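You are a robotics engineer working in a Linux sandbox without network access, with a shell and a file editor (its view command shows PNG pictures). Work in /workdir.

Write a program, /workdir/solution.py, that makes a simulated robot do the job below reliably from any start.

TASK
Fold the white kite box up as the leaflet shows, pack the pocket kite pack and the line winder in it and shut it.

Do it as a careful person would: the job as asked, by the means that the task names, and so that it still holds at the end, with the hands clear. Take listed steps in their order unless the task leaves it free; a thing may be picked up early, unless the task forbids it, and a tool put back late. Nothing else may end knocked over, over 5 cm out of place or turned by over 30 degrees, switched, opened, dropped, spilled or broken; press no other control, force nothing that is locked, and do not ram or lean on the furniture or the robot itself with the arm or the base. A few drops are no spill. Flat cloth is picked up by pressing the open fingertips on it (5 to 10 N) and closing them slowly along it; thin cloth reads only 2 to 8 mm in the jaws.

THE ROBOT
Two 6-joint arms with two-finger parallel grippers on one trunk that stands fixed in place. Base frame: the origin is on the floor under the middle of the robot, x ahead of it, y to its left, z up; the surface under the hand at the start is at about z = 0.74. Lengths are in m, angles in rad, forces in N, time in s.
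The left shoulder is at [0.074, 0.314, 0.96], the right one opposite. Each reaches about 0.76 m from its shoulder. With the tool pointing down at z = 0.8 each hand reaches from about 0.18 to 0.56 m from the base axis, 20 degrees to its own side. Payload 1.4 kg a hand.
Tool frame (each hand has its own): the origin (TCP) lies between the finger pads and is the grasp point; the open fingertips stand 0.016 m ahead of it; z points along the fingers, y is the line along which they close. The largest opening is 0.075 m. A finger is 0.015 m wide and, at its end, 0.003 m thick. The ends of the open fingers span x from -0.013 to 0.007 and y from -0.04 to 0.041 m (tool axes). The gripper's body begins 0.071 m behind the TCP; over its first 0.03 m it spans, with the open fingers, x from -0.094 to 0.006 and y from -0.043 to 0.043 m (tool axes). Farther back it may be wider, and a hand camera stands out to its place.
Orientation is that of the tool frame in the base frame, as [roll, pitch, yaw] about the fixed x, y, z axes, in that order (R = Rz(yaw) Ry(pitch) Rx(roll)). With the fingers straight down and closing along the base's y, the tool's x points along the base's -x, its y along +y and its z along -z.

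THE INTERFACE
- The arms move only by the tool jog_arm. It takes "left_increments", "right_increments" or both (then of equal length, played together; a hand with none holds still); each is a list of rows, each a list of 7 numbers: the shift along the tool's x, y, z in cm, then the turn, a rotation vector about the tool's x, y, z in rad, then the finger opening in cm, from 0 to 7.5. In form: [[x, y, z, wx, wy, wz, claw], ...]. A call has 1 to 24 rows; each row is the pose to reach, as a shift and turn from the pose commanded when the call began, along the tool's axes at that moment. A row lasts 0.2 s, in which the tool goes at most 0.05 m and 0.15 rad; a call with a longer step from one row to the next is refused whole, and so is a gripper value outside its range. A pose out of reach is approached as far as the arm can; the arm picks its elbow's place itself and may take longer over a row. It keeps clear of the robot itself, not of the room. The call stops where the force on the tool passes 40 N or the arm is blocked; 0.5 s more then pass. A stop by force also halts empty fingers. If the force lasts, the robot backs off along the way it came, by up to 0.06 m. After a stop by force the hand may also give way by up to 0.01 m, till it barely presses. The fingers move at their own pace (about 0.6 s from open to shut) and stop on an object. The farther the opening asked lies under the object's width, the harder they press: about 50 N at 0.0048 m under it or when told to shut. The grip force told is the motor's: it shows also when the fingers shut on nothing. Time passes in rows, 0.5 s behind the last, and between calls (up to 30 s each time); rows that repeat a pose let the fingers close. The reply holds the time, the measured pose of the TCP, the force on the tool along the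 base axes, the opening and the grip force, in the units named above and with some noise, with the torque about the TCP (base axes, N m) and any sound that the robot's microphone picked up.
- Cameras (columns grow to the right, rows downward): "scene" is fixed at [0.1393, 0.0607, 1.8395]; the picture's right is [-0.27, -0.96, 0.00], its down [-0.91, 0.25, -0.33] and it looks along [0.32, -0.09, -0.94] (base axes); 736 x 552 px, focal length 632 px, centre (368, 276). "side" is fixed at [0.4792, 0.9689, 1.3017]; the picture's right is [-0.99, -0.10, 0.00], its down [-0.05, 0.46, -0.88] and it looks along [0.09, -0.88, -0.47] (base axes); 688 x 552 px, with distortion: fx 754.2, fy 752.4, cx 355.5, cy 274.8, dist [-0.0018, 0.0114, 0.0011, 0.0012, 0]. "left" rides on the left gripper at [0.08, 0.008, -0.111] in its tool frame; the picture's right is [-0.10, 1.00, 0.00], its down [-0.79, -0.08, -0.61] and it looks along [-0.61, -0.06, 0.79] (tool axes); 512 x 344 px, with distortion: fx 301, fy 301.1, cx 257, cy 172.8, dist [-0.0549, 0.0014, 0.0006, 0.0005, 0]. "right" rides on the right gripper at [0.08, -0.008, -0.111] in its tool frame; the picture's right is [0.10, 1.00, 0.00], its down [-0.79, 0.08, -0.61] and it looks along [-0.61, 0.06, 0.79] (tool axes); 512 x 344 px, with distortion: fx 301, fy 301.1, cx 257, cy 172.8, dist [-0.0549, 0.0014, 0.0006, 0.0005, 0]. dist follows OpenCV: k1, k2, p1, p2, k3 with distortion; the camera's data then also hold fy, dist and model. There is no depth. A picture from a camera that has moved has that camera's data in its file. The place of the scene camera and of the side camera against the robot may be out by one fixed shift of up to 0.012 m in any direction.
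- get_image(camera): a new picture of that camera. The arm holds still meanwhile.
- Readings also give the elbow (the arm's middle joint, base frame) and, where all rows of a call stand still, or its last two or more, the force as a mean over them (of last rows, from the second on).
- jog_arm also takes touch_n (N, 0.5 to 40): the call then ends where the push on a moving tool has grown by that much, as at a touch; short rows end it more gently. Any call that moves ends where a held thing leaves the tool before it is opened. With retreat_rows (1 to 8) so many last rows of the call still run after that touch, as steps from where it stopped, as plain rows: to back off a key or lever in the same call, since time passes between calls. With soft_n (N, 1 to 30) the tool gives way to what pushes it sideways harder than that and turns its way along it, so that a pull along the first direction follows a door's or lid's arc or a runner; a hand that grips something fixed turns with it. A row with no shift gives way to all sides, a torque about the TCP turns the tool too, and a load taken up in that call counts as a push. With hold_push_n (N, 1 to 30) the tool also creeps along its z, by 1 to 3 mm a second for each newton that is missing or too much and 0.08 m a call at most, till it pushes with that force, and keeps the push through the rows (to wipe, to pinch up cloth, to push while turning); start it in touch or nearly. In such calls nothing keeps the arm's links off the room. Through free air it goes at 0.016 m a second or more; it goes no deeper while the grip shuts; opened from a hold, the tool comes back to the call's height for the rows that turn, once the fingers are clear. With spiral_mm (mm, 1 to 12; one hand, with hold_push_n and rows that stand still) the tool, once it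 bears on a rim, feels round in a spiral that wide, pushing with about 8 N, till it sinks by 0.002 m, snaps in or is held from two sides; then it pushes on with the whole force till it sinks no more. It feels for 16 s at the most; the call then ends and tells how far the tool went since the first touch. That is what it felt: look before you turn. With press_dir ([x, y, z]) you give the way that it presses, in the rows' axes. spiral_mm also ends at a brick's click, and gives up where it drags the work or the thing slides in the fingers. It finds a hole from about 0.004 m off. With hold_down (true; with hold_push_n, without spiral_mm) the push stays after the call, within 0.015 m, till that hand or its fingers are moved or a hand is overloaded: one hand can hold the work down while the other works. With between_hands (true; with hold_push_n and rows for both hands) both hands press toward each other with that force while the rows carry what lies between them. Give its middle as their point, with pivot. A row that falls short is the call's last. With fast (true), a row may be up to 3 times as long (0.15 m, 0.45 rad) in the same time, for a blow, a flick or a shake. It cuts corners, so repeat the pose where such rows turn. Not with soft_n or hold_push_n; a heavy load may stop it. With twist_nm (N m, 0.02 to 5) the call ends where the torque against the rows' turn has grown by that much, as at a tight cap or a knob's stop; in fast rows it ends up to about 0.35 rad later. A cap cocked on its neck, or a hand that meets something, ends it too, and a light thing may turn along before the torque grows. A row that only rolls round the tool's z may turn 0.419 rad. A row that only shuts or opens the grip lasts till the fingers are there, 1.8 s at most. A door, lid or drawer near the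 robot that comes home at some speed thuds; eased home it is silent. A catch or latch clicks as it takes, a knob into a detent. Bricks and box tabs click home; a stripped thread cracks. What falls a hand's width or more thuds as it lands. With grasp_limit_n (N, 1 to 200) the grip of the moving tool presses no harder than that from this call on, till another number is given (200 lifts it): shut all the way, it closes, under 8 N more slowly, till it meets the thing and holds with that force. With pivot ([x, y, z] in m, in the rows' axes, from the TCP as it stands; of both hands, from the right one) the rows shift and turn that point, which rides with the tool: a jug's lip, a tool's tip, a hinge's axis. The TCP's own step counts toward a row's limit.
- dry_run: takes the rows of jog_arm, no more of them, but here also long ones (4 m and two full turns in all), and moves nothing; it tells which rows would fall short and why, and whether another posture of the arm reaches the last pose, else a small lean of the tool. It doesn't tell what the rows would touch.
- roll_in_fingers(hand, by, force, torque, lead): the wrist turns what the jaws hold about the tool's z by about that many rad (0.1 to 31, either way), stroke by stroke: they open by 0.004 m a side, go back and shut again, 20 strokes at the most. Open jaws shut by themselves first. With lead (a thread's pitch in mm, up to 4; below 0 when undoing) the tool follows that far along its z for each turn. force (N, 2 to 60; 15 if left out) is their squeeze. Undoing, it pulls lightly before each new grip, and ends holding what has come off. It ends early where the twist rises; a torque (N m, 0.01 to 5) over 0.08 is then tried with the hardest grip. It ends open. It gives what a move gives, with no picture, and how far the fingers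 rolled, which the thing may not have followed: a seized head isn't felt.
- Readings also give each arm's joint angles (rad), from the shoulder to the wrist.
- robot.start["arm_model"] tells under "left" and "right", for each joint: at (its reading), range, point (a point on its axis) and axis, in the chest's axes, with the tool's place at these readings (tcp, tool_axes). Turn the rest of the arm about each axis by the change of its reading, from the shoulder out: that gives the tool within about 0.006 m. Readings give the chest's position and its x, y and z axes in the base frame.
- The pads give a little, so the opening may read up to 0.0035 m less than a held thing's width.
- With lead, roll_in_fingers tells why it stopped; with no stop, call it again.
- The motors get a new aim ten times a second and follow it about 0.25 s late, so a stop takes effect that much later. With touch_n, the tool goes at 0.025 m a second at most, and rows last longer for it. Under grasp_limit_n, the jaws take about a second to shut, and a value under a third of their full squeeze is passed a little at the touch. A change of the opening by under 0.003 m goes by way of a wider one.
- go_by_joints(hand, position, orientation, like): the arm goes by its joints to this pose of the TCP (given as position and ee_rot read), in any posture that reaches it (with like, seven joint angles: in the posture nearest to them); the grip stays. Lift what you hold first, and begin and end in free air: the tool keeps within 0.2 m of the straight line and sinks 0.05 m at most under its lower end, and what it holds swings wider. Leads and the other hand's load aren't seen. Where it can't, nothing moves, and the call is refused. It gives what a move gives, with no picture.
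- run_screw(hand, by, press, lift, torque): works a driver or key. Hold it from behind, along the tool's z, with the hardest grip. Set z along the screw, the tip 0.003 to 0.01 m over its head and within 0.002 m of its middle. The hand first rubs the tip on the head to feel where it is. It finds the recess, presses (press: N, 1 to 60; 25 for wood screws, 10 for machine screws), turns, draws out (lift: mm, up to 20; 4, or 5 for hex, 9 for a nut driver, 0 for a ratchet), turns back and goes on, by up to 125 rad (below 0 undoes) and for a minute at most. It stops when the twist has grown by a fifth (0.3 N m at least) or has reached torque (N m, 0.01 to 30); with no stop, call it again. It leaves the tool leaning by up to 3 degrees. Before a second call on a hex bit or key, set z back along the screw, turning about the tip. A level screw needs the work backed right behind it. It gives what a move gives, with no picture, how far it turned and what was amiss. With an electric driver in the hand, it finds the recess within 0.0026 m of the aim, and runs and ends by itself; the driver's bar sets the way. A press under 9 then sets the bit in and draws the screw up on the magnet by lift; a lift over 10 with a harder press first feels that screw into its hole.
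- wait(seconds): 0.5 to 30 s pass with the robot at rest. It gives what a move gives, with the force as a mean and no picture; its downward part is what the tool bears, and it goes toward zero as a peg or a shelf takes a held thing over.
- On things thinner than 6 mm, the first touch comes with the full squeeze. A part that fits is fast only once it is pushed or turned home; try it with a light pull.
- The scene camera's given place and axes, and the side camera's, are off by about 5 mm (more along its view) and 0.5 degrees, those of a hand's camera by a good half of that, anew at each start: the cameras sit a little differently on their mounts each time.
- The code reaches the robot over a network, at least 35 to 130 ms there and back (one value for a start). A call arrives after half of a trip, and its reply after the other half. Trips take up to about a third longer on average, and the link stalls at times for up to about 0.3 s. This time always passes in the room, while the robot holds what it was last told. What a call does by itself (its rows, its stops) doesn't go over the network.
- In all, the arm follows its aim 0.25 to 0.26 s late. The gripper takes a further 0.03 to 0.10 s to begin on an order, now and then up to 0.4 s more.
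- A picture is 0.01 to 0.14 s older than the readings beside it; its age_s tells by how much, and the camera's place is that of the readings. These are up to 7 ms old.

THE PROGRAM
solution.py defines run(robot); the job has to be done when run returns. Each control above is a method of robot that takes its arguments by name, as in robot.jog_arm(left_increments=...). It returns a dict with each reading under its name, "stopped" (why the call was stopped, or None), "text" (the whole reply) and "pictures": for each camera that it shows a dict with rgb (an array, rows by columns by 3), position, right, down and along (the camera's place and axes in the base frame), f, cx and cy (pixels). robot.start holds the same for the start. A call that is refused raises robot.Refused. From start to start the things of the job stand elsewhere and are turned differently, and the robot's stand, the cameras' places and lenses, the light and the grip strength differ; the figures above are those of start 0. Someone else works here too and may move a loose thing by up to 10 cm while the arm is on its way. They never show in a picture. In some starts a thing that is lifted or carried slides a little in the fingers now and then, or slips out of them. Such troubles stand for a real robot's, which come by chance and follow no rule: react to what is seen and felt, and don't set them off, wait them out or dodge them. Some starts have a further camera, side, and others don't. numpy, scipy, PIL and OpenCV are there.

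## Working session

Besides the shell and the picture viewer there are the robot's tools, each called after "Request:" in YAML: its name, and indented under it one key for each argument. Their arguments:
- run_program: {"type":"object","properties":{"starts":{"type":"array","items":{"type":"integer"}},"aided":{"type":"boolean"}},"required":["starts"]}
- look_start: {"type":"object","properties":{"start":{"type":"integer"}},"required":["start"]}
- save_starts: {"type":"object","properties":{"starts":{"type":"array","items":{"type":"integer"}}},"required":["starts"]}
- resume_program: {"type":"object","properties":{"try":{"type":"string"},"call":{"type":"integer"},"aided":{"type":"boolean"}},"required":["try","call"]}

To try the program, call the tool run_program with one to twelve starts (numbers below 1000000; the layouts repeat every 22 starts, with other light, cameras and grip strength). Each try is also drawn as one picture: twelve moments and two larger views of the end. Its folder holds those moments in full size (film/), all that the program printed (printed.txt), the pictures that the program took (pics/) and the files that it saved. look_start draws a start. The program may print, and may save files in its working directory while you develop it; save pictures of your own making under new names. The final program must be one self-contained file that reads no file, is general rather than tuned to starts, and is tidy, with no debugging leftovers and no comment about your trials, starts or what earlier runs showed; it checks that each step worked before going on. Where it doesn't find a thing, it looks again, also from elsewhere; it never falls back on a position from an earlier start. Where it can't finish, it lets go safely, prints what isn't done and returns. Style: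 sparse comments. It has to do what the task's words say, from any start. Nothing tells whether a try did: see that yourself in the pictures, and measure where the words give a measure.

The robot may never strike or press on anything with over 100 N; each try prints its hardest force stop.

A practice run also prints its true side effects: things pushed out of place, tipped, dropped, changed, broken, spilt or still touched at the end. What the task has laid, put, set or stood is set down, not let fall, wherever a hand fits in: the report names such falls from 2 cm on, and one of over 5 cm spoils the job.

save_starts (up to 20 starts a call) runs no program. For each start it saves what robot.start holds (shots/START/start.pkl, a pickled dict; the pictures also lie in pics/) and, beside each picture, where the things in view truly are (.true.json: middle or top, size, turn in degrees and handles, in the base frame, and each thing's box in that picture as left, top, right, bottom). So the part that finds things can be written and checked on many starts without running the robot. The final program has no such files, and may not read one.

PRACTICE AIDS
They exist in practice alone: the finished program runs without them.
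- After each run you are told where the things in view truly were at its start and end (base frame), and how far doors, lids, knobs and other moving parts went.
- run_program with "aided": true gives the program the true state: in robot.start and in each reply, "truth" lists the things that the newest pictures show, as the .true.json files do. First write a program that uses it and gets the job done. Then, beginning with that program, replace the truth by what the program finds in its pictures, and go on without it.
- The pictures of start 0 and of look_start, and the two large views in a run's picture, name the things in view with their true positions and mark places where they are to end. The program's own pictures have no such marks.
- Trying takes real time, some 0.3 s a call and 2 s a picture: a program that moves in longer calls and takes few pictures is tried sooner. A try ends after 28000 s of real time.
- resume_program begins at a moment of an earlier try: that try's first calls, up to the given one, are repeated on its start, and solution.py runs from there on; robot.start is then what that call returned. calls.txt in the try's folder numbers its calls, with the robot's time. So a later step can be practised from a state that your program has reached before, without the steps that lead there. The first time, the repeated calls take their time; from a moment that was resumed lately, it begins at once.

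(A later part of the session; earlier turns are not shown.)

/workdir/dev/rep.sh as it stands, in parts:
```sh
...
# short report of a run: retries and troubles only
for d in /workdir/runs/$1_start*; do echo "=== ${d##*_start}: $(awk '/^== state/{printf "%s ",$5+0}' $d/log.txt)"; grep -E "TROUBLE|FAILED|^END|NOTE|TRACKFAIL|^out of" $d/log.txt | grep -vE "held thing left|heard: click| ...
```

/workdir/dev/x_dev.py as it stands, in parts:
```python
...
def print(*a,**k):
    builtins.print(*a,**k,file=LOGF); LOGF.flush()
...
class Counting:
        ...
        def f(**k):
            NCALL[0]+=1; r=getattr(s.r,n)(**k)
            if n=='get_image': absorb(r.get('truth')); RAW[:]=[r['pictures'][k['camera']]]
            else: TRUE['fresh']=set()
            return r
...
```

```bash
cd /workdir && sed -n '/== state11/,/^583/p' runs/074_start36/log.txt | grep -v "goal" | cut -c1-200; ls runs/074_start36/ runs/074_start36/pics | head -20; ls runs/074_start36/pics | tail -30 | tr '\n' ' '; sed -n '545,572p' runs/074_start36/calls.txt | cut -c1-200
```

```text
== state11 at call 526: fold the lid's flaps (cpu 57)
546 close [408, -3] -89 e[-1, 1]+0 tuck=66(-4) w+=92(-10) w-=91(-3) F92 B89 q0.51
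  TRACKFAIL w+
    tuck 94
  NOTE 554 tuck_in:1645 stopped in row 6 (right hand): the held thing left the tool; the commanded pose is now the measured one
  NOTE 555 recover:705 stopped in row 2 (right hand): the held thing left the tool; the commanded pose is now the measured one
  NOTE 556 recover:705 stopped in row 2 (right hand): the held thing left the tool; the commanded pose is now the measured one
    tuck 105
  NOTE 559 tuck_in:1645 stopped in row 6 (right hand): the held thing left the tool; the commanded pose is now the measured one
  NOTE 560 recover:705 stopped in row 2 (right hand): the held thing left the tool; the commanded pose is now the measured one
    tuck 129
    tuck 130
    tuck 123
    tuck 120
570   pressed [425, 0] -85 front=91 lid=86 tuck=49
      l tip [-90.5 -21.1  64.7] aim [-90.5 -22.   65. ] F [ -0.4   0.3 -10.4] w 0.0
      r tip [ -0.3 -47.5  70.2] aim [  0.  -55.3  62.5] F [ -0.1  -0.3 -10.8] w 63.7
583 close [425, 0] -85 e[-1, 0]-0 lid=54(+4) tuck=57(-5) w+=92(-12) w-=91(-7) F93 B89 q0.65
runs/074_start36/:
calls.txt
film
film.png
log.txt
looks.pkl
pics
printed.txt
solution.py
start.pkl
state1.pkl
state10.pkl
state11.pkl
state2.pkl
state3.pkl
state4.pkl
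state5.pkl
state6.pkl
state7.pkl
state8.pkl
682_right.json 682_right.png 698_scene.json 698_scene.png 699_side.json 699_side.png 708_scene.json 708_scene.png 709_left.json 709_left.png 710_right.json 710_right.png 711_scene.json 711_scene.png 712_side.json 712_side.png 717_scene.json 717_scene.png 718_left.json 718_left.png 719_right.json 719_right.png 720_scene.json 720_scene.png 721_side.json 721_side.png 724_scene.json 724_scene.png 725_side.json 725_side.png 545 1146.0 s get_image
546 1146.2 s get_image
547 1155.2 s jog_arm
548 1156.9 s jog_arm
549 1158.1 s jog_arm
550 1160.3 s jog_arm
551 1162.3 s jog_arm
552 1163.6 s jog_arm
553 1168.4 s jog_arm
554 1171.0 s jog_arm
555 1171.9 s jog_arm
556 1172.9 s jog_arm
557 1175.0 s jog_arm
558 1175.9 s jog_arm
559 1178.5 s jog_arm
560 1179.5 s jog_arm
561 1181.3 s jog_arm
562 1182.1 s jog_arm
563 1184.5 s jog_arm
564 1186.3 s jog_arm
565 1188.7 s jog_arm
566 1190.5 s jog_arm
567 1194.7 s jog_arm
568 1196.4 s jog_arm
569 1196.5 s get_image
570 1196.6 s get_image
571 1205.2 s wait
572 1208.7 s jog_arm
```

```bash
cd /workdir && cat runs/074_start*/log.txt | grep "held thing" | sed -E 's/ *NOTE [0-9]+ //; s/ [lr][0-9]+//g; s/the held.*//; s/row [0-9]+//' | sort | uniq -c | sort -rn; for l in 1645 1640 1368 1369 1370 1371 1372 1373 1374 1375 1376 1377 1378 1379 1380; do sed -n ${l}p runs/074_start36/solution.py | cut -c1-150; done; for s in 23 31 32 33 35; do sed -n '/== state11/,$p' runs/074_start$s/log.txt | grep  "tuck [0-9]\|held thing" | cut -c1-50 | tr '\n' ' ' | sed 's/  */ /g'; echo; done; ls runs/074_start*/pics/000_side.png
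```

```text
     24 latch:1370 stopped in  (right hand): 
     13 tuck_in:1645 stopped in  (right hand): 
      9 recover:705 stopped in  (right hand): 
      8 latch:1370 stopped in  (left hand): 
      7 latch:1368 stopped in  (right hand): 
      5 latch:1372 stopped in  (right hand): 
      4 latch:1372 stopped in  (left hand): 
      4 latch:1368 stopped in  (left hand): 
      3 latch:1372 heard: click, click stopped in  (left hand): 
      1 take:1487 stopped in  (right hand): 
      1 roll_side:1351 stopped in  (right hand): 
            now = run(now, (angle, angle - 28, opening, 0, press))
            if angle > 55 and not 100 < found < 170:
                    squeeze(first)
            for gap in (11, 10.3, 9.7, 9.1, 8.5, 7.8):
                squeeze(gap)
                if self.clicks < goal:
                    self.move({arm: [Step(high, None, -4 * EZ), Step(low)]}, 25, rest=2)
        self.probe(f"gap w {arm.width:.1f} clicks {self.clicks - goal + 2}")
        self.move({arm: [Step(arm.aim.T, 30)]}, rest=3)
        self.move({arm: [Step(raised(arm.aim.T, 80))]})
        return self.clicks >= goal - 1

    def drag_plan(self, goal):
        """Two points of the blank on which the hands can slide it as far toward the goal as possible."""
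        spots = [(u, v) for u in (-190, -125, 125, 190) for v in (-30, 30)]
 tuck 90 NOTE 555 tuck_in:1645 stopped in row 5 (right ha tuck 109 NOTE 558 tuck_in:1645 stopped in row 5 (right ha NOTE 560 tuck_in:1645 stopped in row 2 (right ha NOTE 562 tuck_in:1645 stopped in row 1 (right ha tuck 115 NOTE 564 tuck_in:1645 stopped in row 6 (right ha NOTE 565 recover:705 stopped in row 1 (right han tuck 123 tuck 116 tuck 120 
 tuck 99 NOTE 534 tuck_in:1645 stopped in row 5 (right ha tuck 112 tuck 127 tuck 119 tuck 118 tuck 119 
 tuck 90 tuck 115 NOTE 537 tuck_in:1645 stopped in row 6 (right ha NOTE 538 recover:705 stopped in row 2 (right han NOTE 539 recover:705 stopped in row 2 (right han NOTE 540 recover:705 stopped in row 2 (right han tuck 120 tuck 124 tuck 125 tuck 117 
 tuck 93 NOTE 567 tuck_in:1645 stopped in row 6 (right ha NOTE 569 tuck_in:1645 stopped in row 1 (right ha tuck 112 tuck 125 tuck 129 tuck 123 tuck 124 
 tuck 99 NOTE 530 tuck_in:1645 stopped in row 5 (right ha NOTE 531 recover:705 stopped in row 2 (right han tuck 114 NOTE 534 tuck_in:1645 stopped in row 6 (right ha NOTE 535 recover:705 stopped in row 2 (right han tuck 115 tuck 125 tuck 121 tuck 125 
runs/074_start23/pics/000_side.png
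runs/074_start24/pics/000_side.png
runs/074_start26/pics/000_side.png
runs/074_start28/pics/000_side.png
runs/074_start29/pics/000_side.png
runs/074_start31/pics/000_side.png
runs/074_start32/pics/000_side.png
runs/074_start33/pics/000_side.png
runs/074_start34/pics/000_side.png
runs/074_start35/pics/000_side.png
runs/074_start36/pics/000_side.png
runs/074_start37/pics/000_side.png
```

```bash
cd /workdir && cat dev/ed.py && cat dev/t_reach.py && cat dev/mk.sh dev/e1.py && sed -n '/== state4/,/TROUBLE 764/p' runs/074_start34/log.txt | grep -v "held thing\|TRACKFAIL" | cut -c1-150 | head -70
```

```text
def sub(f,a,b,n=1):
    f='/workdir/dev/'+f; s=open(f).read(); assert s.count(a)>=1,(f,a); open(f,'w').write(s.replace(a,b) if n==0 else s.replace(a,b,n))
def fn(f,name,text):
    """replace method/function `name` (or insert before it if text starts with +)"""
    import re
    f='/workdir/dev/'+f; s=open(f).read(); m=re.search(r'^( *)def '+name+r'\(',s,re.M); a=m.start(); ind=len(m.group(1))
    e=re.search(r'\n\n+(?= {0,%d}\S)'%ind,s[a:]); b=a+e.start() if e else len(s.rstrip('\n'))
    if text.startswith('+'): s=s[:a]+text[1:].strip('\n')+'\n\n'+('\n' if ind==0 else '')+s[a:]
    elif text=='': s=s[:a]+s[b:].lstrip('\n')
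    else: s=s[:a]+text.strip('\n')+s[b:]
    open(f,'w').write(s)
exec(open('/workdir/dev/t_geo.py').read())
def state(stage,T):
    a={}
    if stage>=1: a.update({'front':87,('front ear',1):-12,('front ear',-1):-12})
    if stage>=2: a.update({'back':83,('back ear',1):-5,('back ear',-1):-5})
    if stage>=3: a.update({(w+' ear',s):88 for w in('front','back') for s in (1,-1)}); a.update(front=80,back=75)
    if stage>=4: a.update(front=86,back=85)
    if stage>=5: a.update({(p,s):v for p,v in(('outer',89.5),('top',83),('inner',96.5)) for s in(1,-1)}); a.update(back=88,front=87)
    if stage>=6: a.update({('wing',1):91,('wing',-1):91})
    if stage>=7: a.update(tuck=68,lid=2)
    if stage>=8: a.update(lid=36)
    return Box(T,a)
OPT={'v':0}
def A(j): return j.arms['left'],j.arms['right']
S=[('scoop front',0,ACROSS,lambda j,l,r:j.scoop(l,j.box.crease('front',45),58.8)),
('pinch front',0,ACROSS,lambda j,l,r:j.pinch_fold(l,j.box.crease('front',30),28,159,-20)),
('tip',1,ACROSS,lambda j,l,r:j.tip_up(l)),
('push',1,ACROSS,lambda j,l,r:(j.level_base(l),j.push_back_wall(r))),
('swing',1,ACROSS,lambda j,l,r:(j.box.angles.update(back=61),j.swing_back_wall(l,149))),
]+[(f'ear {w} {s}',2,SQUARE,lambda j,l,r,w=w,s=s:(j.fold_ear(j.hand_at(s),w,s))) for w in('front','back') for s in(1,-1)]+[
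('floor',2,SQUARE,lambda j,l,r:j.hold_floor(l))]+[
(f'stand {w} {s}',3,SQUARE,lambda j,l,r,w=w,s=s:(j.stand_wall(j.hand_at(s),w,s,93),j.let_go(j.hand_at(s)))) for w in('front','back') for s in(1,-1)]+[
(f'scoop {s}',4,SQUARE,lambda j,l,r,s=s:j.scoop(j.hand_at(s),j.box.crease(('inner',s),-15),56.4,33,(s,),22*s)) for s in(1,-1)]+[
(f'base {s}',4,SQUARE,lambda j,l,r,s=s:j.hold_base(j.hand_at(s),s)) for s in(1,-1)]+[
(f'roll {s}',4,SQUARE,lambda j,l,r,s=s:j.roll_side(j.hand_at(s),s,False)) for s in(1,-1)]+[
('regain',4,SQUARE,lambda j,l,r:(j.box.angles.update({('outer',1):52,('top',1):56,('inner',1):61}),j.roll_side(r,1,False))),
('hold tuck',5,SQUARE,lambda j,l,r:(j.hold_tuck(l),j.let_go(l,34,45))),
('wing',5,SQUARE,lambda j,l,r:j.fold_wing(r,152)),
('tuck',6,SQUARE,lambda j,l,r:j.fold_tuck(r)),
('rim',6,SQUARE,lambda j,l,r:(j.hold_rim(l),j.unhold(l))),
('lower',7,SQUARE,lambda j,l,r:j.lower_lid(r)),
('shut',8,SQUARE,lambda j,l,r:(j.tuck_in(r),j.press_lid(r,8)))]
Arm.pose=property(lambda s:s.aim.T if hasattr(s,'aim') else s.tool_at(s.joints)@TIP)
Job.squeezed=lambda s,a:118
def run_stroke(f,stage,T):
    j=Dry(state(stage,T))
    try: f(j,*A(j))
    except Trouble as e: return j,-9
    return j,min(a.margin(t.T) for a,t,o in j.rec)
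def table(names=None):
  for name,stage,T,f in S:
    if names and not name.startswith(names): continue
    j,m=run_stroke(f,stage,T)
    ms=[a.margin(t.T) for a,t,o in j.rec]; i=int(np.argmin(ms)) if ms else 0
    out=[run_stroke(f,stage,pose(None,(dx,dy,0))@T@pose(turn(EZ,da)))[1] for dx,dy,da in((-15,0,0),(15,0,0),(0,-15,0),(0,15,0),(0,0,-5),(0,0,5))]
    print(f'{name:14} m={m:.2f} step {i}/{len(ms)}',why(j.rec[i][0],j.rec[i][1].T)[0] if ms else '',np.array(out))
if __name__=='__main__':
    print(np.degrees(L.kin.range).round().T); table(tuple(sys.argv[1:]))
#!/bin/bash
cd /workdir/dev; cat [a-w]_*.py > /dev/null; cat $(ls [a-s]_*.py) x_dev.py $1 > ../solution.py; python3 -m py_compile ../solution.py; date
def run(robot):
    OPT.update(cap=900, probe=('pressed',))
    go(Job(Counting(robot)))
== state4 at call 205: turn the box (cpu 25)
223 fold_ears [426, 10] -70 e[-2, 3]-1 fe+=-11(+6) F70 B74 q0.82
    225 miss 5.9 0.008 left slide
235 bring_to [403, -3] -89 e[-2, 3]-0  F70 B73 q0.85
253 fold_ears [429, 6] -69 e[-2, 4]-1 fe+=-6 F69 B72 q0.85
265 bring_to [401, -4] -89 e[-2, 3]-0  F70 B71 q0.83
283 fold_ears [426, 7] -70 e[-2, 3]-0  F70 B72 q0.84
    285 miss 6.0 0.014 left slide
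295 bring_to [403, -4] -89 e[-2, 3]-0  F70 B71 q0.84
313 fold_ears [427, 6] -71 e[-2, 4]-0  F70 B71 q0.83
TROUBLE 313 Trouble('an ear does not stay in') ['fold_ears:1752', 'attempts:1679']
322 carry_out [427, 6] -71 e[-2, 4]-0  F70 B72 q0.83
    324 miss 6.0 0.013 left slide
334 bring_to [401, -4] -89 e[-3, 4]-0  F70 B71 q0.82
352 fold_ears [402, -3] -89 e[-3, 4]-0 fe+=90 be+=80 F82 B61 q0.80
370 fold_ears [402, -3] -89 e[-2, 3]-0 fe-=86 be-=89 F81 B70 q0.78
== state5 at call 370: fold the ears in (cpu 42)
391 stand_walls [402, -3] -89 e[-2, 3]-0  F88 B79 q0.80
== state6 at call 391: stand the long walls up (cpu 43)
408 fold_side [401, -6] -88 e[-2, 5]-1 i+=14(-2) F86 B80 q0.80
    412 miss 5.5 0.013 right roll_side
    480 gap w 8.4 clicks 0 z 12
489 fold_side [402, -1] -87 e[-2, 4]-1 fe+=89(+2) t+=0(+52) i+=23(+37) F86 B80 q0.77
    579 gap w 9.0 clicks 0 z 17
590 fold_side [407, 0] -87 e[-3, 4]-1 o+=52(-3) t+=34(+23) i+=79(-18) F88 B79 q0.66
    664 gap w 8.0 clicks 0 z 11
673 fold_side [434, 81] -92 e[-1, 3]-0 front=87 t+=13(+23) i+=79(-19) be-=87 F87 B79 q0.71
685 bring_to [404, -2] -89 e[-2, 2]-0 fe+=85 be+=84 o+=41(-2) t+=13(+21) i+=79(-18) F86 B77 q0.75
    755 gap w 8.3 clicks 0 z 11
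764 fold_side [412, 81] -95 e[-2, 3]-1 t+=6(+25) i+=79(-20) F87 B78 q0.75
TROUBLE 764 Trouble('a side wall does not click home') ['<lambda>:1879', 'fold_side:1781', 'attempts:1679']
```

```bash
cd /workdir && cat runs/074_start24/log.txt | cut -c1-170; grep -h "^[0-9]* find" runs/074_start*/log.txt | awk '{print $3,$4,$5,$6}' | tr '\n' ';' | cut -c1-1800
```

```text
5 blank [501, 173] -176 e[-8, -16]+0 
33 blank [501, 173] -176 e[-8, -16]+0 
33 cal 11 19 [501, 173] -176 e[-7, -4]+0  [-0.   0.1  1.1  0.8 -3.1 -1. ]
34 find pack [374, 377] 52 ([381, 382, 749], -129.0, 0)
35 find nder [352, -264] 56 ([360, -264, 748], -124.0, 0)
TROUBLE 54 Trouble('the line winder is not found') ['get_ready:1695', 'set_aside:1446', 'new:1971', 'find:1062']
61 blank [501, 173] -176 e[-7, -4]+0 
62 find pack [374, 377] 52 ([381, 382, 749], -129.0, 0)
TROUBLE 74 Trouble('the line winder is not found') ['get_ready:1695', 'set_aside:1446', 'new:1971', 'find:1062']
FAILED 78 Trouble('the line winder is not found') ['carry_out:1864', 'get_ready:1695', 'set_aside:1446', 'new:1971', 'find:1062']
    [501, 173] -176 
pack [447, 334] -146;pack [456, 376] -146;nder [340, -360] 23;pack [454, 376] -146;nder [340, -361] 23;pack [374, 377] 52;nder [352, -264] 56;pack [374, 377] 52;pack [412, 496] -136;nder [554, -160] -54;nder [496, -372] -56;pack [412, 497] -136;nder [494, -372] -56;pack [458, 350] -171;nder [508, -396] -128;pack [458, 350] -171;nder [508, -396] -128;pack [572, 442] -111;pack [480, 432] -109;nder [422, -176] -128;nder [414, -372] -129;pack [480, 432] -109;nder [414, -372] -129;pack [529, 406] 122;pack [490, 393] 122;nder [376, -262] 160;nder [454, -370] 160;pack [490, 393] 122;nder [456, -368] 160;pack [418, 309] -16;pack [430, 374] -16;nder [352, -276] 106;nder [364, -374] 106;pack [430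, 374] -16;nder [364, -372] 106;pack [480, 460] 42;nder [508, -204] -89;nder [488, -372] -89;pack [479, 461] 42;nder [488, -370] -89;nder [486, -368] -82;pack [416, 524] -134;nder [340, -166] -25;pack [424, 364] 32;nder [550, -252] 64;nder [490, -370] 63;pack [423, 364] 34;nder [488, -368] 64;pack [342, 302] 75;pack [366, 372] 76;nder [396, -460] 34;pack [366, 373] 77;nder [396, -460] 32;pack [368, 430] -42;nder [354, -234] 23;nder [364, -370] 23;pack [366, 432] -42;nder [364, -372] 23;
```

```bash
cd /workdir && sed -n '1,/== state4/p' runs/074_start34/log.txt | grep -v "held thing" | cut -c1-150 | tail -22; sed -n '205,223p;334,352p' runs/074_start34/calls.txt | tr '\n' ';' | sed 's/jog_arm/j/g'; echo; grep -h "fold_ears \|stand_walls " runs/074_start*/log.txt | cut -d' ' -f2- | sed 's/e\[[^]]*\][-+0-9]*//; s/q0.*//' | head -50
```

```text
5 blank [419, 295] -152 e[12, 0]-0 
35 blank [419, 295] -152 e[12, 0]-0 
35 cal 11 46 [419, 295] -152 e[0, 2]-0  [-0.3  0.1  3.4  2.7 -2.   4.3]
36 find pack [416, 524] -134 ([415, 524, 749], 44.0, 0)
37 find nder [340, -166] -25 ([345, -173, 748], 155.0, 0)
46 blank [428, 116] 169 e[-2, 3]-0 
53 blank [428, 92] 163 e[-2, 3]-0 
100 blank [428, 92] 163 e[-2, 3]-0 
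100 cal 30 187 [428, 92] 163 e[-2, 2]-0  [-0.1  0.5  3.1  1.9 -1.2  2.3]
== state1 at call 100: find and place the blank (cpu 17)
  NOTE 108 scoop:1125 stopped in row 4 (left hand): the force on the tool passed its limit at 40 N (the readings are from after the 
123 raise_front [430, 95] 163 e[-1, 3]-1 front=29 F29 B0 q0.92
136 raise_front [437, 97] 164 e[-2, 2]-1 front=87 fe+=-13 fe-=-13 F87 B0 q0.92
== state2 at call 136: raise the front wall (cpu 18)
154 raise_back [436, 97] 164 e[-1, 3]-1 back=21 F86 B21 q0.86
165 raise_back [436, 97] 164 e[-1, 3]-1 front=86 back=65 F86 B65 q0.81
180 raise_back [436, 100] 164 e[-1, 3]-1 back=80 F86 B80 q0.82
== state3 at call 180: raise the back wall (cpu 22)
193 bring_to [414, 30] -121 e[-1, 4]-1  F85 B77 q0.83
205 bring_to [402, -4] -89 e[-2, 4]-0  F85 B76 q0.88
== state4 at call 205: turn the box (cpu 25)
205 445.4 s get_image;206 448.0 s j;207 449.2 s j;208 451.3 s j;209 456.8 s j;210 457.6 s j;211 462.0 s j;212 466.5 s wait;213 469.1 s j;214 471.3 s j;215 474.9 s j;216 479.4 s wait;217 482.0 s j;218 483.8 s j;219 486.0 s j;220 490.6 s j;221 490.7 s get_image;222 490.8 s get_image;223 490.9 s get_image;334 711.1 s get_image;335 713.9 s j;336 715.0 s j;337 717.2 s j;338 722.7 s j;339 723.4 s j;340 727.4 s j;341 732.0 s wait;342 734.5 s j;343 736.9 s j;344 740.5 s j;345 745.0 s wait;346 747.6 s j;347 749.4 s j;348 751.6 s j;349 756.2 s j;350 756.3 s get_image;351 756.4 s get_image;352 756.5 s get_image;
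fold_ears [403, -1] -91  fe+=88 be+=86 F81 B70 
fold_ears [403, -1] -91  fe-=86(+3) be-=87(+2) F81 B72 
stand_walls [404, -1] -90  be-=87(+3) F87 B81 
fold_ears [399, -1] -90  fe+=86(+2) be+=88 F81 B72 
fold_ears [399, -1] -90  fe-=86 be-=87 F82 B70 
stand_walls [400, -1] -90   F88 B80 
fold_ears [402, 0] -90  fe+=87 be+=85 F81 B72 
fold_ears [403, 0] -90  fe-=87 be-=86 F81 B70 
stand_walls [403, 0] -90   F88 B80 
fold_ears [407, 2] -90  fe+=88 be+=78 F81 B59 
fold_ears [407, 2] -90   F81 B59 
fold_ears [407, 2] -90  be+=81 F81 B59 
fold_ears [408, 2] -90  fe-=88(+2) be-=93(+2) F81 B70 
stand_walls [408, 2] -90  be-=90(+3) F87 B80 
fold_ears [403, -3] -90  fe+=87 be+=88 F82 B69 
fold_ears [403, -3] -90  fe-=87 be-=87(+2) F81 B71 
stand_walls [403, -3] -90   F87 B80 
fold_ears [394, -2] -90  fe+=86 be+=87 F82 B70 
fold_ears [394, -2] -90  fe-=88(+2) be-=86 F81 B71 
stand_walls [395, -2] -90   F87 B80 
fold_ears [400, 1] -90  fe+=88 be+=86 F81 B71 
fold_ears [401, 1] -90  fe-=87 be-=86 F81 B68 
stand_walls [401, 1] -90   F88 B80 
fold_ears [426, 10] -70  fe+=-11(+6) F70 B74 
fold_ears [429, 6] -69  fe+=-6 F69 B72 
fold_ears [426, 7] -70   F70 B72 
fold_ears [427, 6] -71   F70 B71 
fold_ears [402, -3] -89  fe+=90 be+=80 F82 B61 
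fold_ears [402, -3] -89  fe-=86 be-=89 F81 B70 
stand_walls [402, -3] -89   F88 B79 
stand_walls [404, -2] -89  be+=88 t+=6(+23) i+=78(-21) be-=89 F86 B79 
fold_ears [404, 0] -90  fe+=87 be+=86 F81 B72 
fold_ears [404, 0] -90  fe-=87 be-=87 F80 B70 
stand_walls [405, 0] -90   F87 B80 
fold_ears [402, 0] -90  fe+=86(+2) be+=88 F82 B72 
fold_ears [402, 1] -90  fe-=86(-87) be-=88 F81 B72 
fold_ears [402, 1] -90  fe-=93 F80 B72 
stand_walls [403, 0] -90  fe-=90(+2) F88 B81 
fold_ears [401, 4] -90  fe+=86 be+=86 F81 B69 
fold_ears [402, 4] -90  fe-=87(+2) be-=87 F80 B71 
stand_walls [402, 4] -90   F88 B80 
```

```bash
cd /workdir && cat dev/t_look.py dev/sheet.py; grep -n "winder" runs/074_start24/printed.txt | head -5 | cut -c1-300; ls runs/074_start24/pics | grep png | tr '\n' ' '
```

```text
exec(open('/workdir/dev/t_lib.py').read())
def looks(run):
    f=open(f'/workdir/runs/{run}/looks.pkl','rb')
    while True:
        try: yield pickle.load(f)
        except EOFError: return
def mkviews(raws):
    out=[]
    for d,T,free in raws:
        d=dict(d); d['rgb']=cv2.imdecode(d['rgb'],1); v=View(d); v.T=T; v.free=cv2.imdecode(free,0).astype('f4'); v.rgb=d['rgb']; out.append(v)
    return out
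def draw(views,boxes,out='/workdir/v/a.png',size=560):
    tiles=[]
    for v in views:
        P=v.project(boxes[0].corners()); c=(P.min(0)+P.max(0))/2; r=min(np.ptp(P,axis=0).max()/2+8,260); c=np.clip(c,0,v.rgb.shape[1::-1]); s=size/2/r
        im=cv2.warpAffine(v.rgb[...,::-1],np.array([[s,0,size/2-s*c[0]],[0,s,size/2-s*c[1]]]),(size,size),flags=cv2.INTER_CUBIC).copy()
        for b,col in zip(boxes,((0,0,255),(0,160,0))):
            for p in (v.project(v.edges(b.poses())[1])-c)*s+size/2: cv2.circle(im,tuple(np.round(p).astype(int)),1,col,-1)
        tiles.append(im)
    cv2.imwrite(out,np.hstack(tiles))
def latched_of(prior): return {s for s in (1,-1) if prior[1].get(('inner',s),0)>93 and prior[1].get(('outer',s),0)>85}
def short(n): return n if isinstance(n,str) else ''.join(w[0] for w in n[0].split())+'+-'[n[1]<0]
if __name__=='__main__' and len(sys.argv)>2:
    for call,raws,prior,ranges,tr in looks(sys.argv[1]):
        if call==int(sys.argv[2]):
            views=mkviews(raws); b,q=track(views,Box(*prior),ranges,latched_of(prior))
            print(q,{short(k):(round(b.angle(k)),tr['angles'].get(k) if k in tr['fresh'] else None) for k in NAMES[1:] if abs(b.angle(k))>1})
            draw(views,[b],size=640)
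import sys,glob,cv2,numpy as np,os
# usage: sheet.py RUN pattern [cols] [width] [crop l t r b]
run=sys.argv[1]
if run=='last': run=sorted(glob.glob('/workdir/runs/*'),key=lambda p:int(os.path.basename(p).split('_')[0]))[-1]
else: run=sorted(glob.glob('/workdir/runs/'+(run if '_' in run else run.zfill(3)+'_*')))[0]
fs=[]
for pat in sys.argv[2].split(','): fs+=glob.glob(f'{run}/pics/{pat}.png')
fs=sorted(set(fs),key=lambda f:int(os.path.basename(f).split('_')[0]))
cols=int(sys.argv[3]) if len(sys.argv)>3 else 3
W=int(sys.argv[4]) if len(sys.argv)>4 else 512
crop=list(map(int,sys.argv[5:9]))
ims=[]
for f in fs:
    im=cv2.imread(f)
    if crop and ('scene' in f or 'side' in f): im=im[crop[1]:crop[3],crop[0]:crop[2]]
    im=cv2.resize(im,(W,int(W*im.shape[0]/im.shape[1])),interpolation=cv2.INTER_AREA if W<im.shape[1] else cv2.INTER_CUBIC)
    cv2.putText(im,os.path.basename(f)[:-4],(4,16),0,.55,(0,0,255),2); ims.append(im)
H=max(i.shape[0] for i in ims)
ims=[np.pad(i,((0,H-i.shape[0]),(0,0),(0,0))) for i in ims]
while len(ims)%cols: ims.append(ims[0]*0)
cv2.imwrite('/workdir/v/a.png',np.vstack([np.hstack(ims[i:i+cols]) for i in range(0,len(ims),cols)]))
print(run,len(fs))
000_left.png 000_right.png 000_scene.png 000_side.png 006_scene.png 007_scene.png 011_left.png 014_left.png 019_left.png 021_left.png 024_left.png 030_right.png 033_right.png 038_right.png 040_right.png 043_right.png 046_scene.png 047_scene.png 048_scene.png 058_scene.png 061_scene.png 063_left.png 066_left.png 068_right.png 071_right.png 072_scene.png 073_side.png 080_scene.png 081_scene.png 082_scene.png 085_scene.png 087_left.png 089_left.png 092_right.png 094_right.png 095_scene.png 096_side.png 100_scene.png 101_side.png 
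```

```bash
cd /workdir && ls runs/074_start34/pics | grep "scene.png" | head -20 | tr '\n' ' '; python3 - <<'E'
import cv2,numpy as np,glob
a=[cv2.imread(f) for f in ('runs/074_start24/pics/048_scene.png','runs/074_start24/pics/058_scene.png')]
fs=sorted(glob.glob('runs/074_start34/pics/*_scene.png')); 
n=[int(f.split('/')[-1][:3]) for f in fs]
b=[cv2.imread(fs[5]),cv2.imread(fs[[i for i,k in enumerate(n) if k>255][0]])]
print(fs[5])
cv2.imwrite('v/a.png',np.vstack([np.hstack(a),np.hstack(b)]))
E
```

```text
000_scene.png 006_scene.png 007_scene.png 045_scene.png 046_scene.png 047_scene.png 058_scene.png 066_scene.png 070_scene.png 123_scene.png 147_scene.png 162_scene.png 183_scene.png 194_scene.png 211_scene.png 225_scene.png 237_scene.png 256_scene.png 268_scene.png 287_scene.png runs/074_start34/pics/047_scene.png
```

View /workdir/v/a.png

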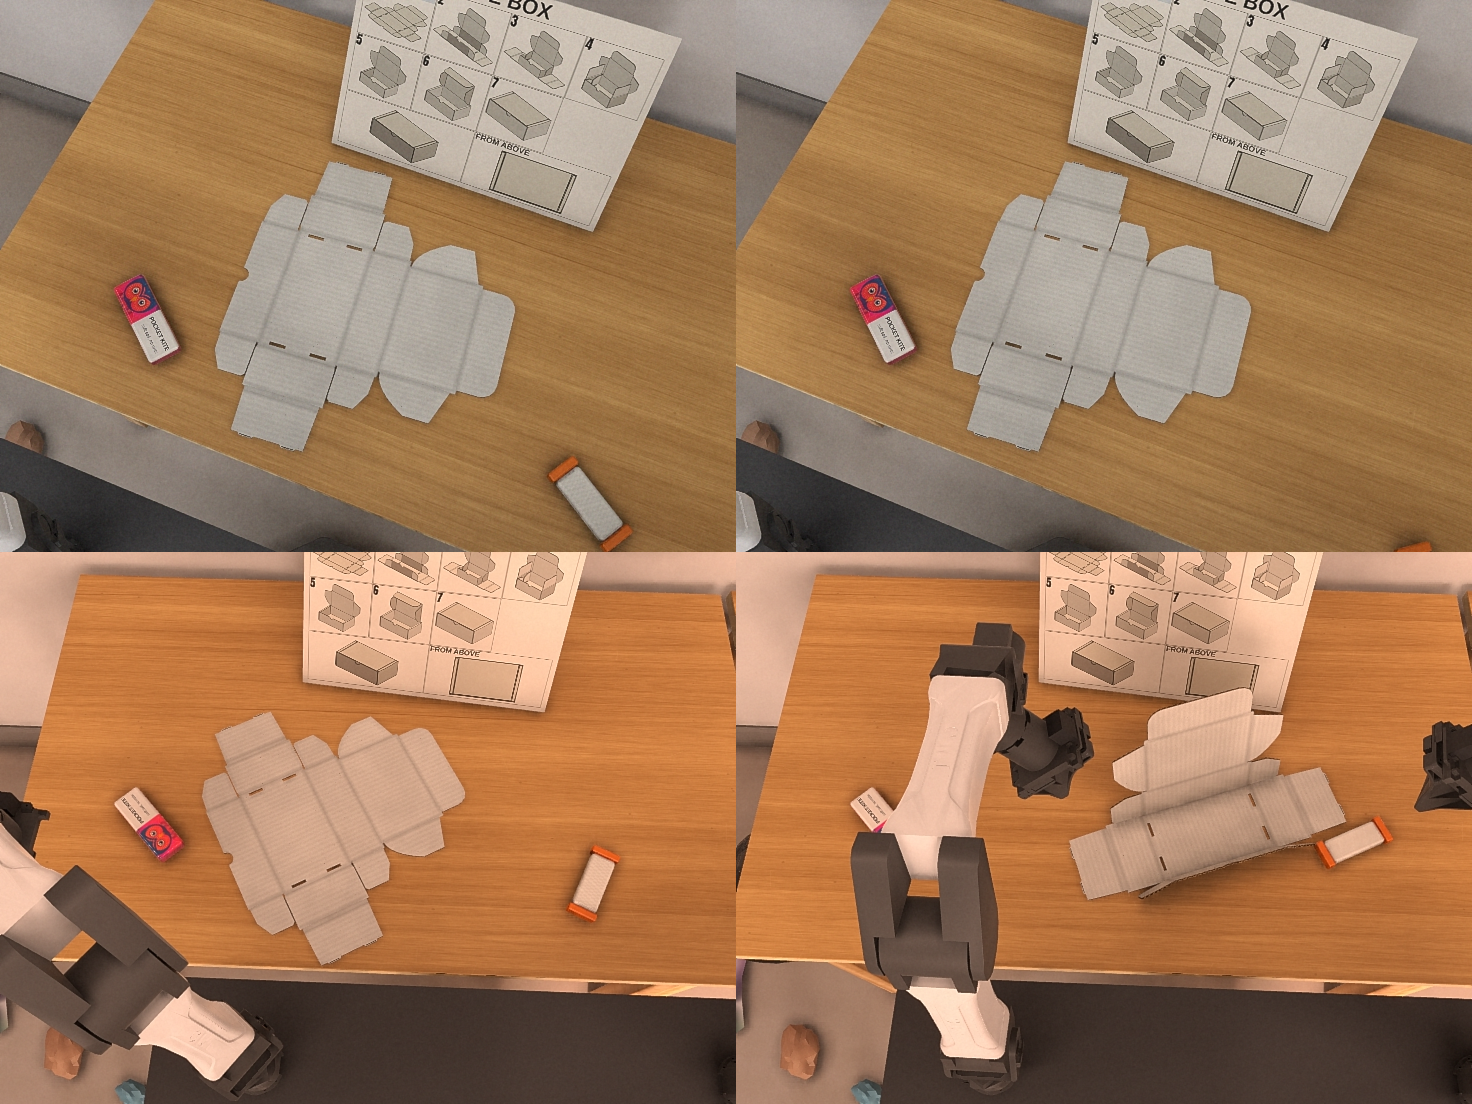

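```bash
cd /workdir && python3 dev/sheet.py 074_start24 '068_right,071_right,073_side,061_scene' 2 640; sed -n '35,54p' runs/074_start24/calls.txt | tr '\n' ';'; grep -n "def find_thing" -A42 dev/c_fit.py
```

```text
/workdir/runs/074_start24 4
35 79.7 s get_image;36 82.7 s jog_arm;37 83.7 s jog_arm;38 85.3 s jog_arm;39 89.6 s jog_arm;40 91.0 s jog_arm;41 91.8 s jog_arm;42 94.2 s jog_arm;43 94.3 s get_image;44 95.3 s jog_arm;45 96.1 s jog_arm;46 96.2 s get_image;47 99.2 s jog_arm;48 99.3 s get_image;49 101.8 s jog_arm;50 101.8 s get_image;51 104.8 s jog_arm;52 104.9 s get_image;53 107.3 s jog_arm;54 107.4 s get_image;263:def find_thing(view, name, middle, size, step, yaws, on_card=False):
264-    """Finds a thing by its top face. The pack is half red and half white; the winder is white between red ends."""
265-    length, width, height = SIZES[name] / 2
266-    eye = view.T[:3, 3] - middle
267-    flank = 2 * height * eye / (eye[2] + 2 * height)
268-
269-    def paint(u, v, yaw):
270-        def patch(low, high, half, at=(0, 0)):
271-            inward = np.minimum(np.minimum(u - at[0] - low, high - u + at[0]), half - np.abs(v - at[1]))
272-            return np.clip(inward / step + 0.5, 0, 1)
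273-
274-        def outline(border):
275-            foot = turn(EZ, -yaw) @ flank
276-            return np.max([patch(-length - border, length + border, width + border, s * foot) for s in (0, 0.5, 1)], 0)
277-
278-        if name == PACK:
279-            parts = patch(-length, 0, width), patch(0, length / 2, width), patch(length / 2, length, width)
280-        else:
281-            parts = patch(-44, 44, 18.5), patch(-length, -46, width), patch(46, length, width)
282-        ring = outline(9) - outline(0)
283-        return [part / part.sum() - ring / ring.sum() * (k > 0 or not on_card) for k, part in enumerate(parts)]
284-
285-    maps = np.maximum(view.card, 0) * (1 - view.red), view.red, view.red
286-    maps, grid = view.from_above(maps, middle, np.add(size, 90), step)
287-    return match_shape(maps, grid, paint, 90, yaws)
```

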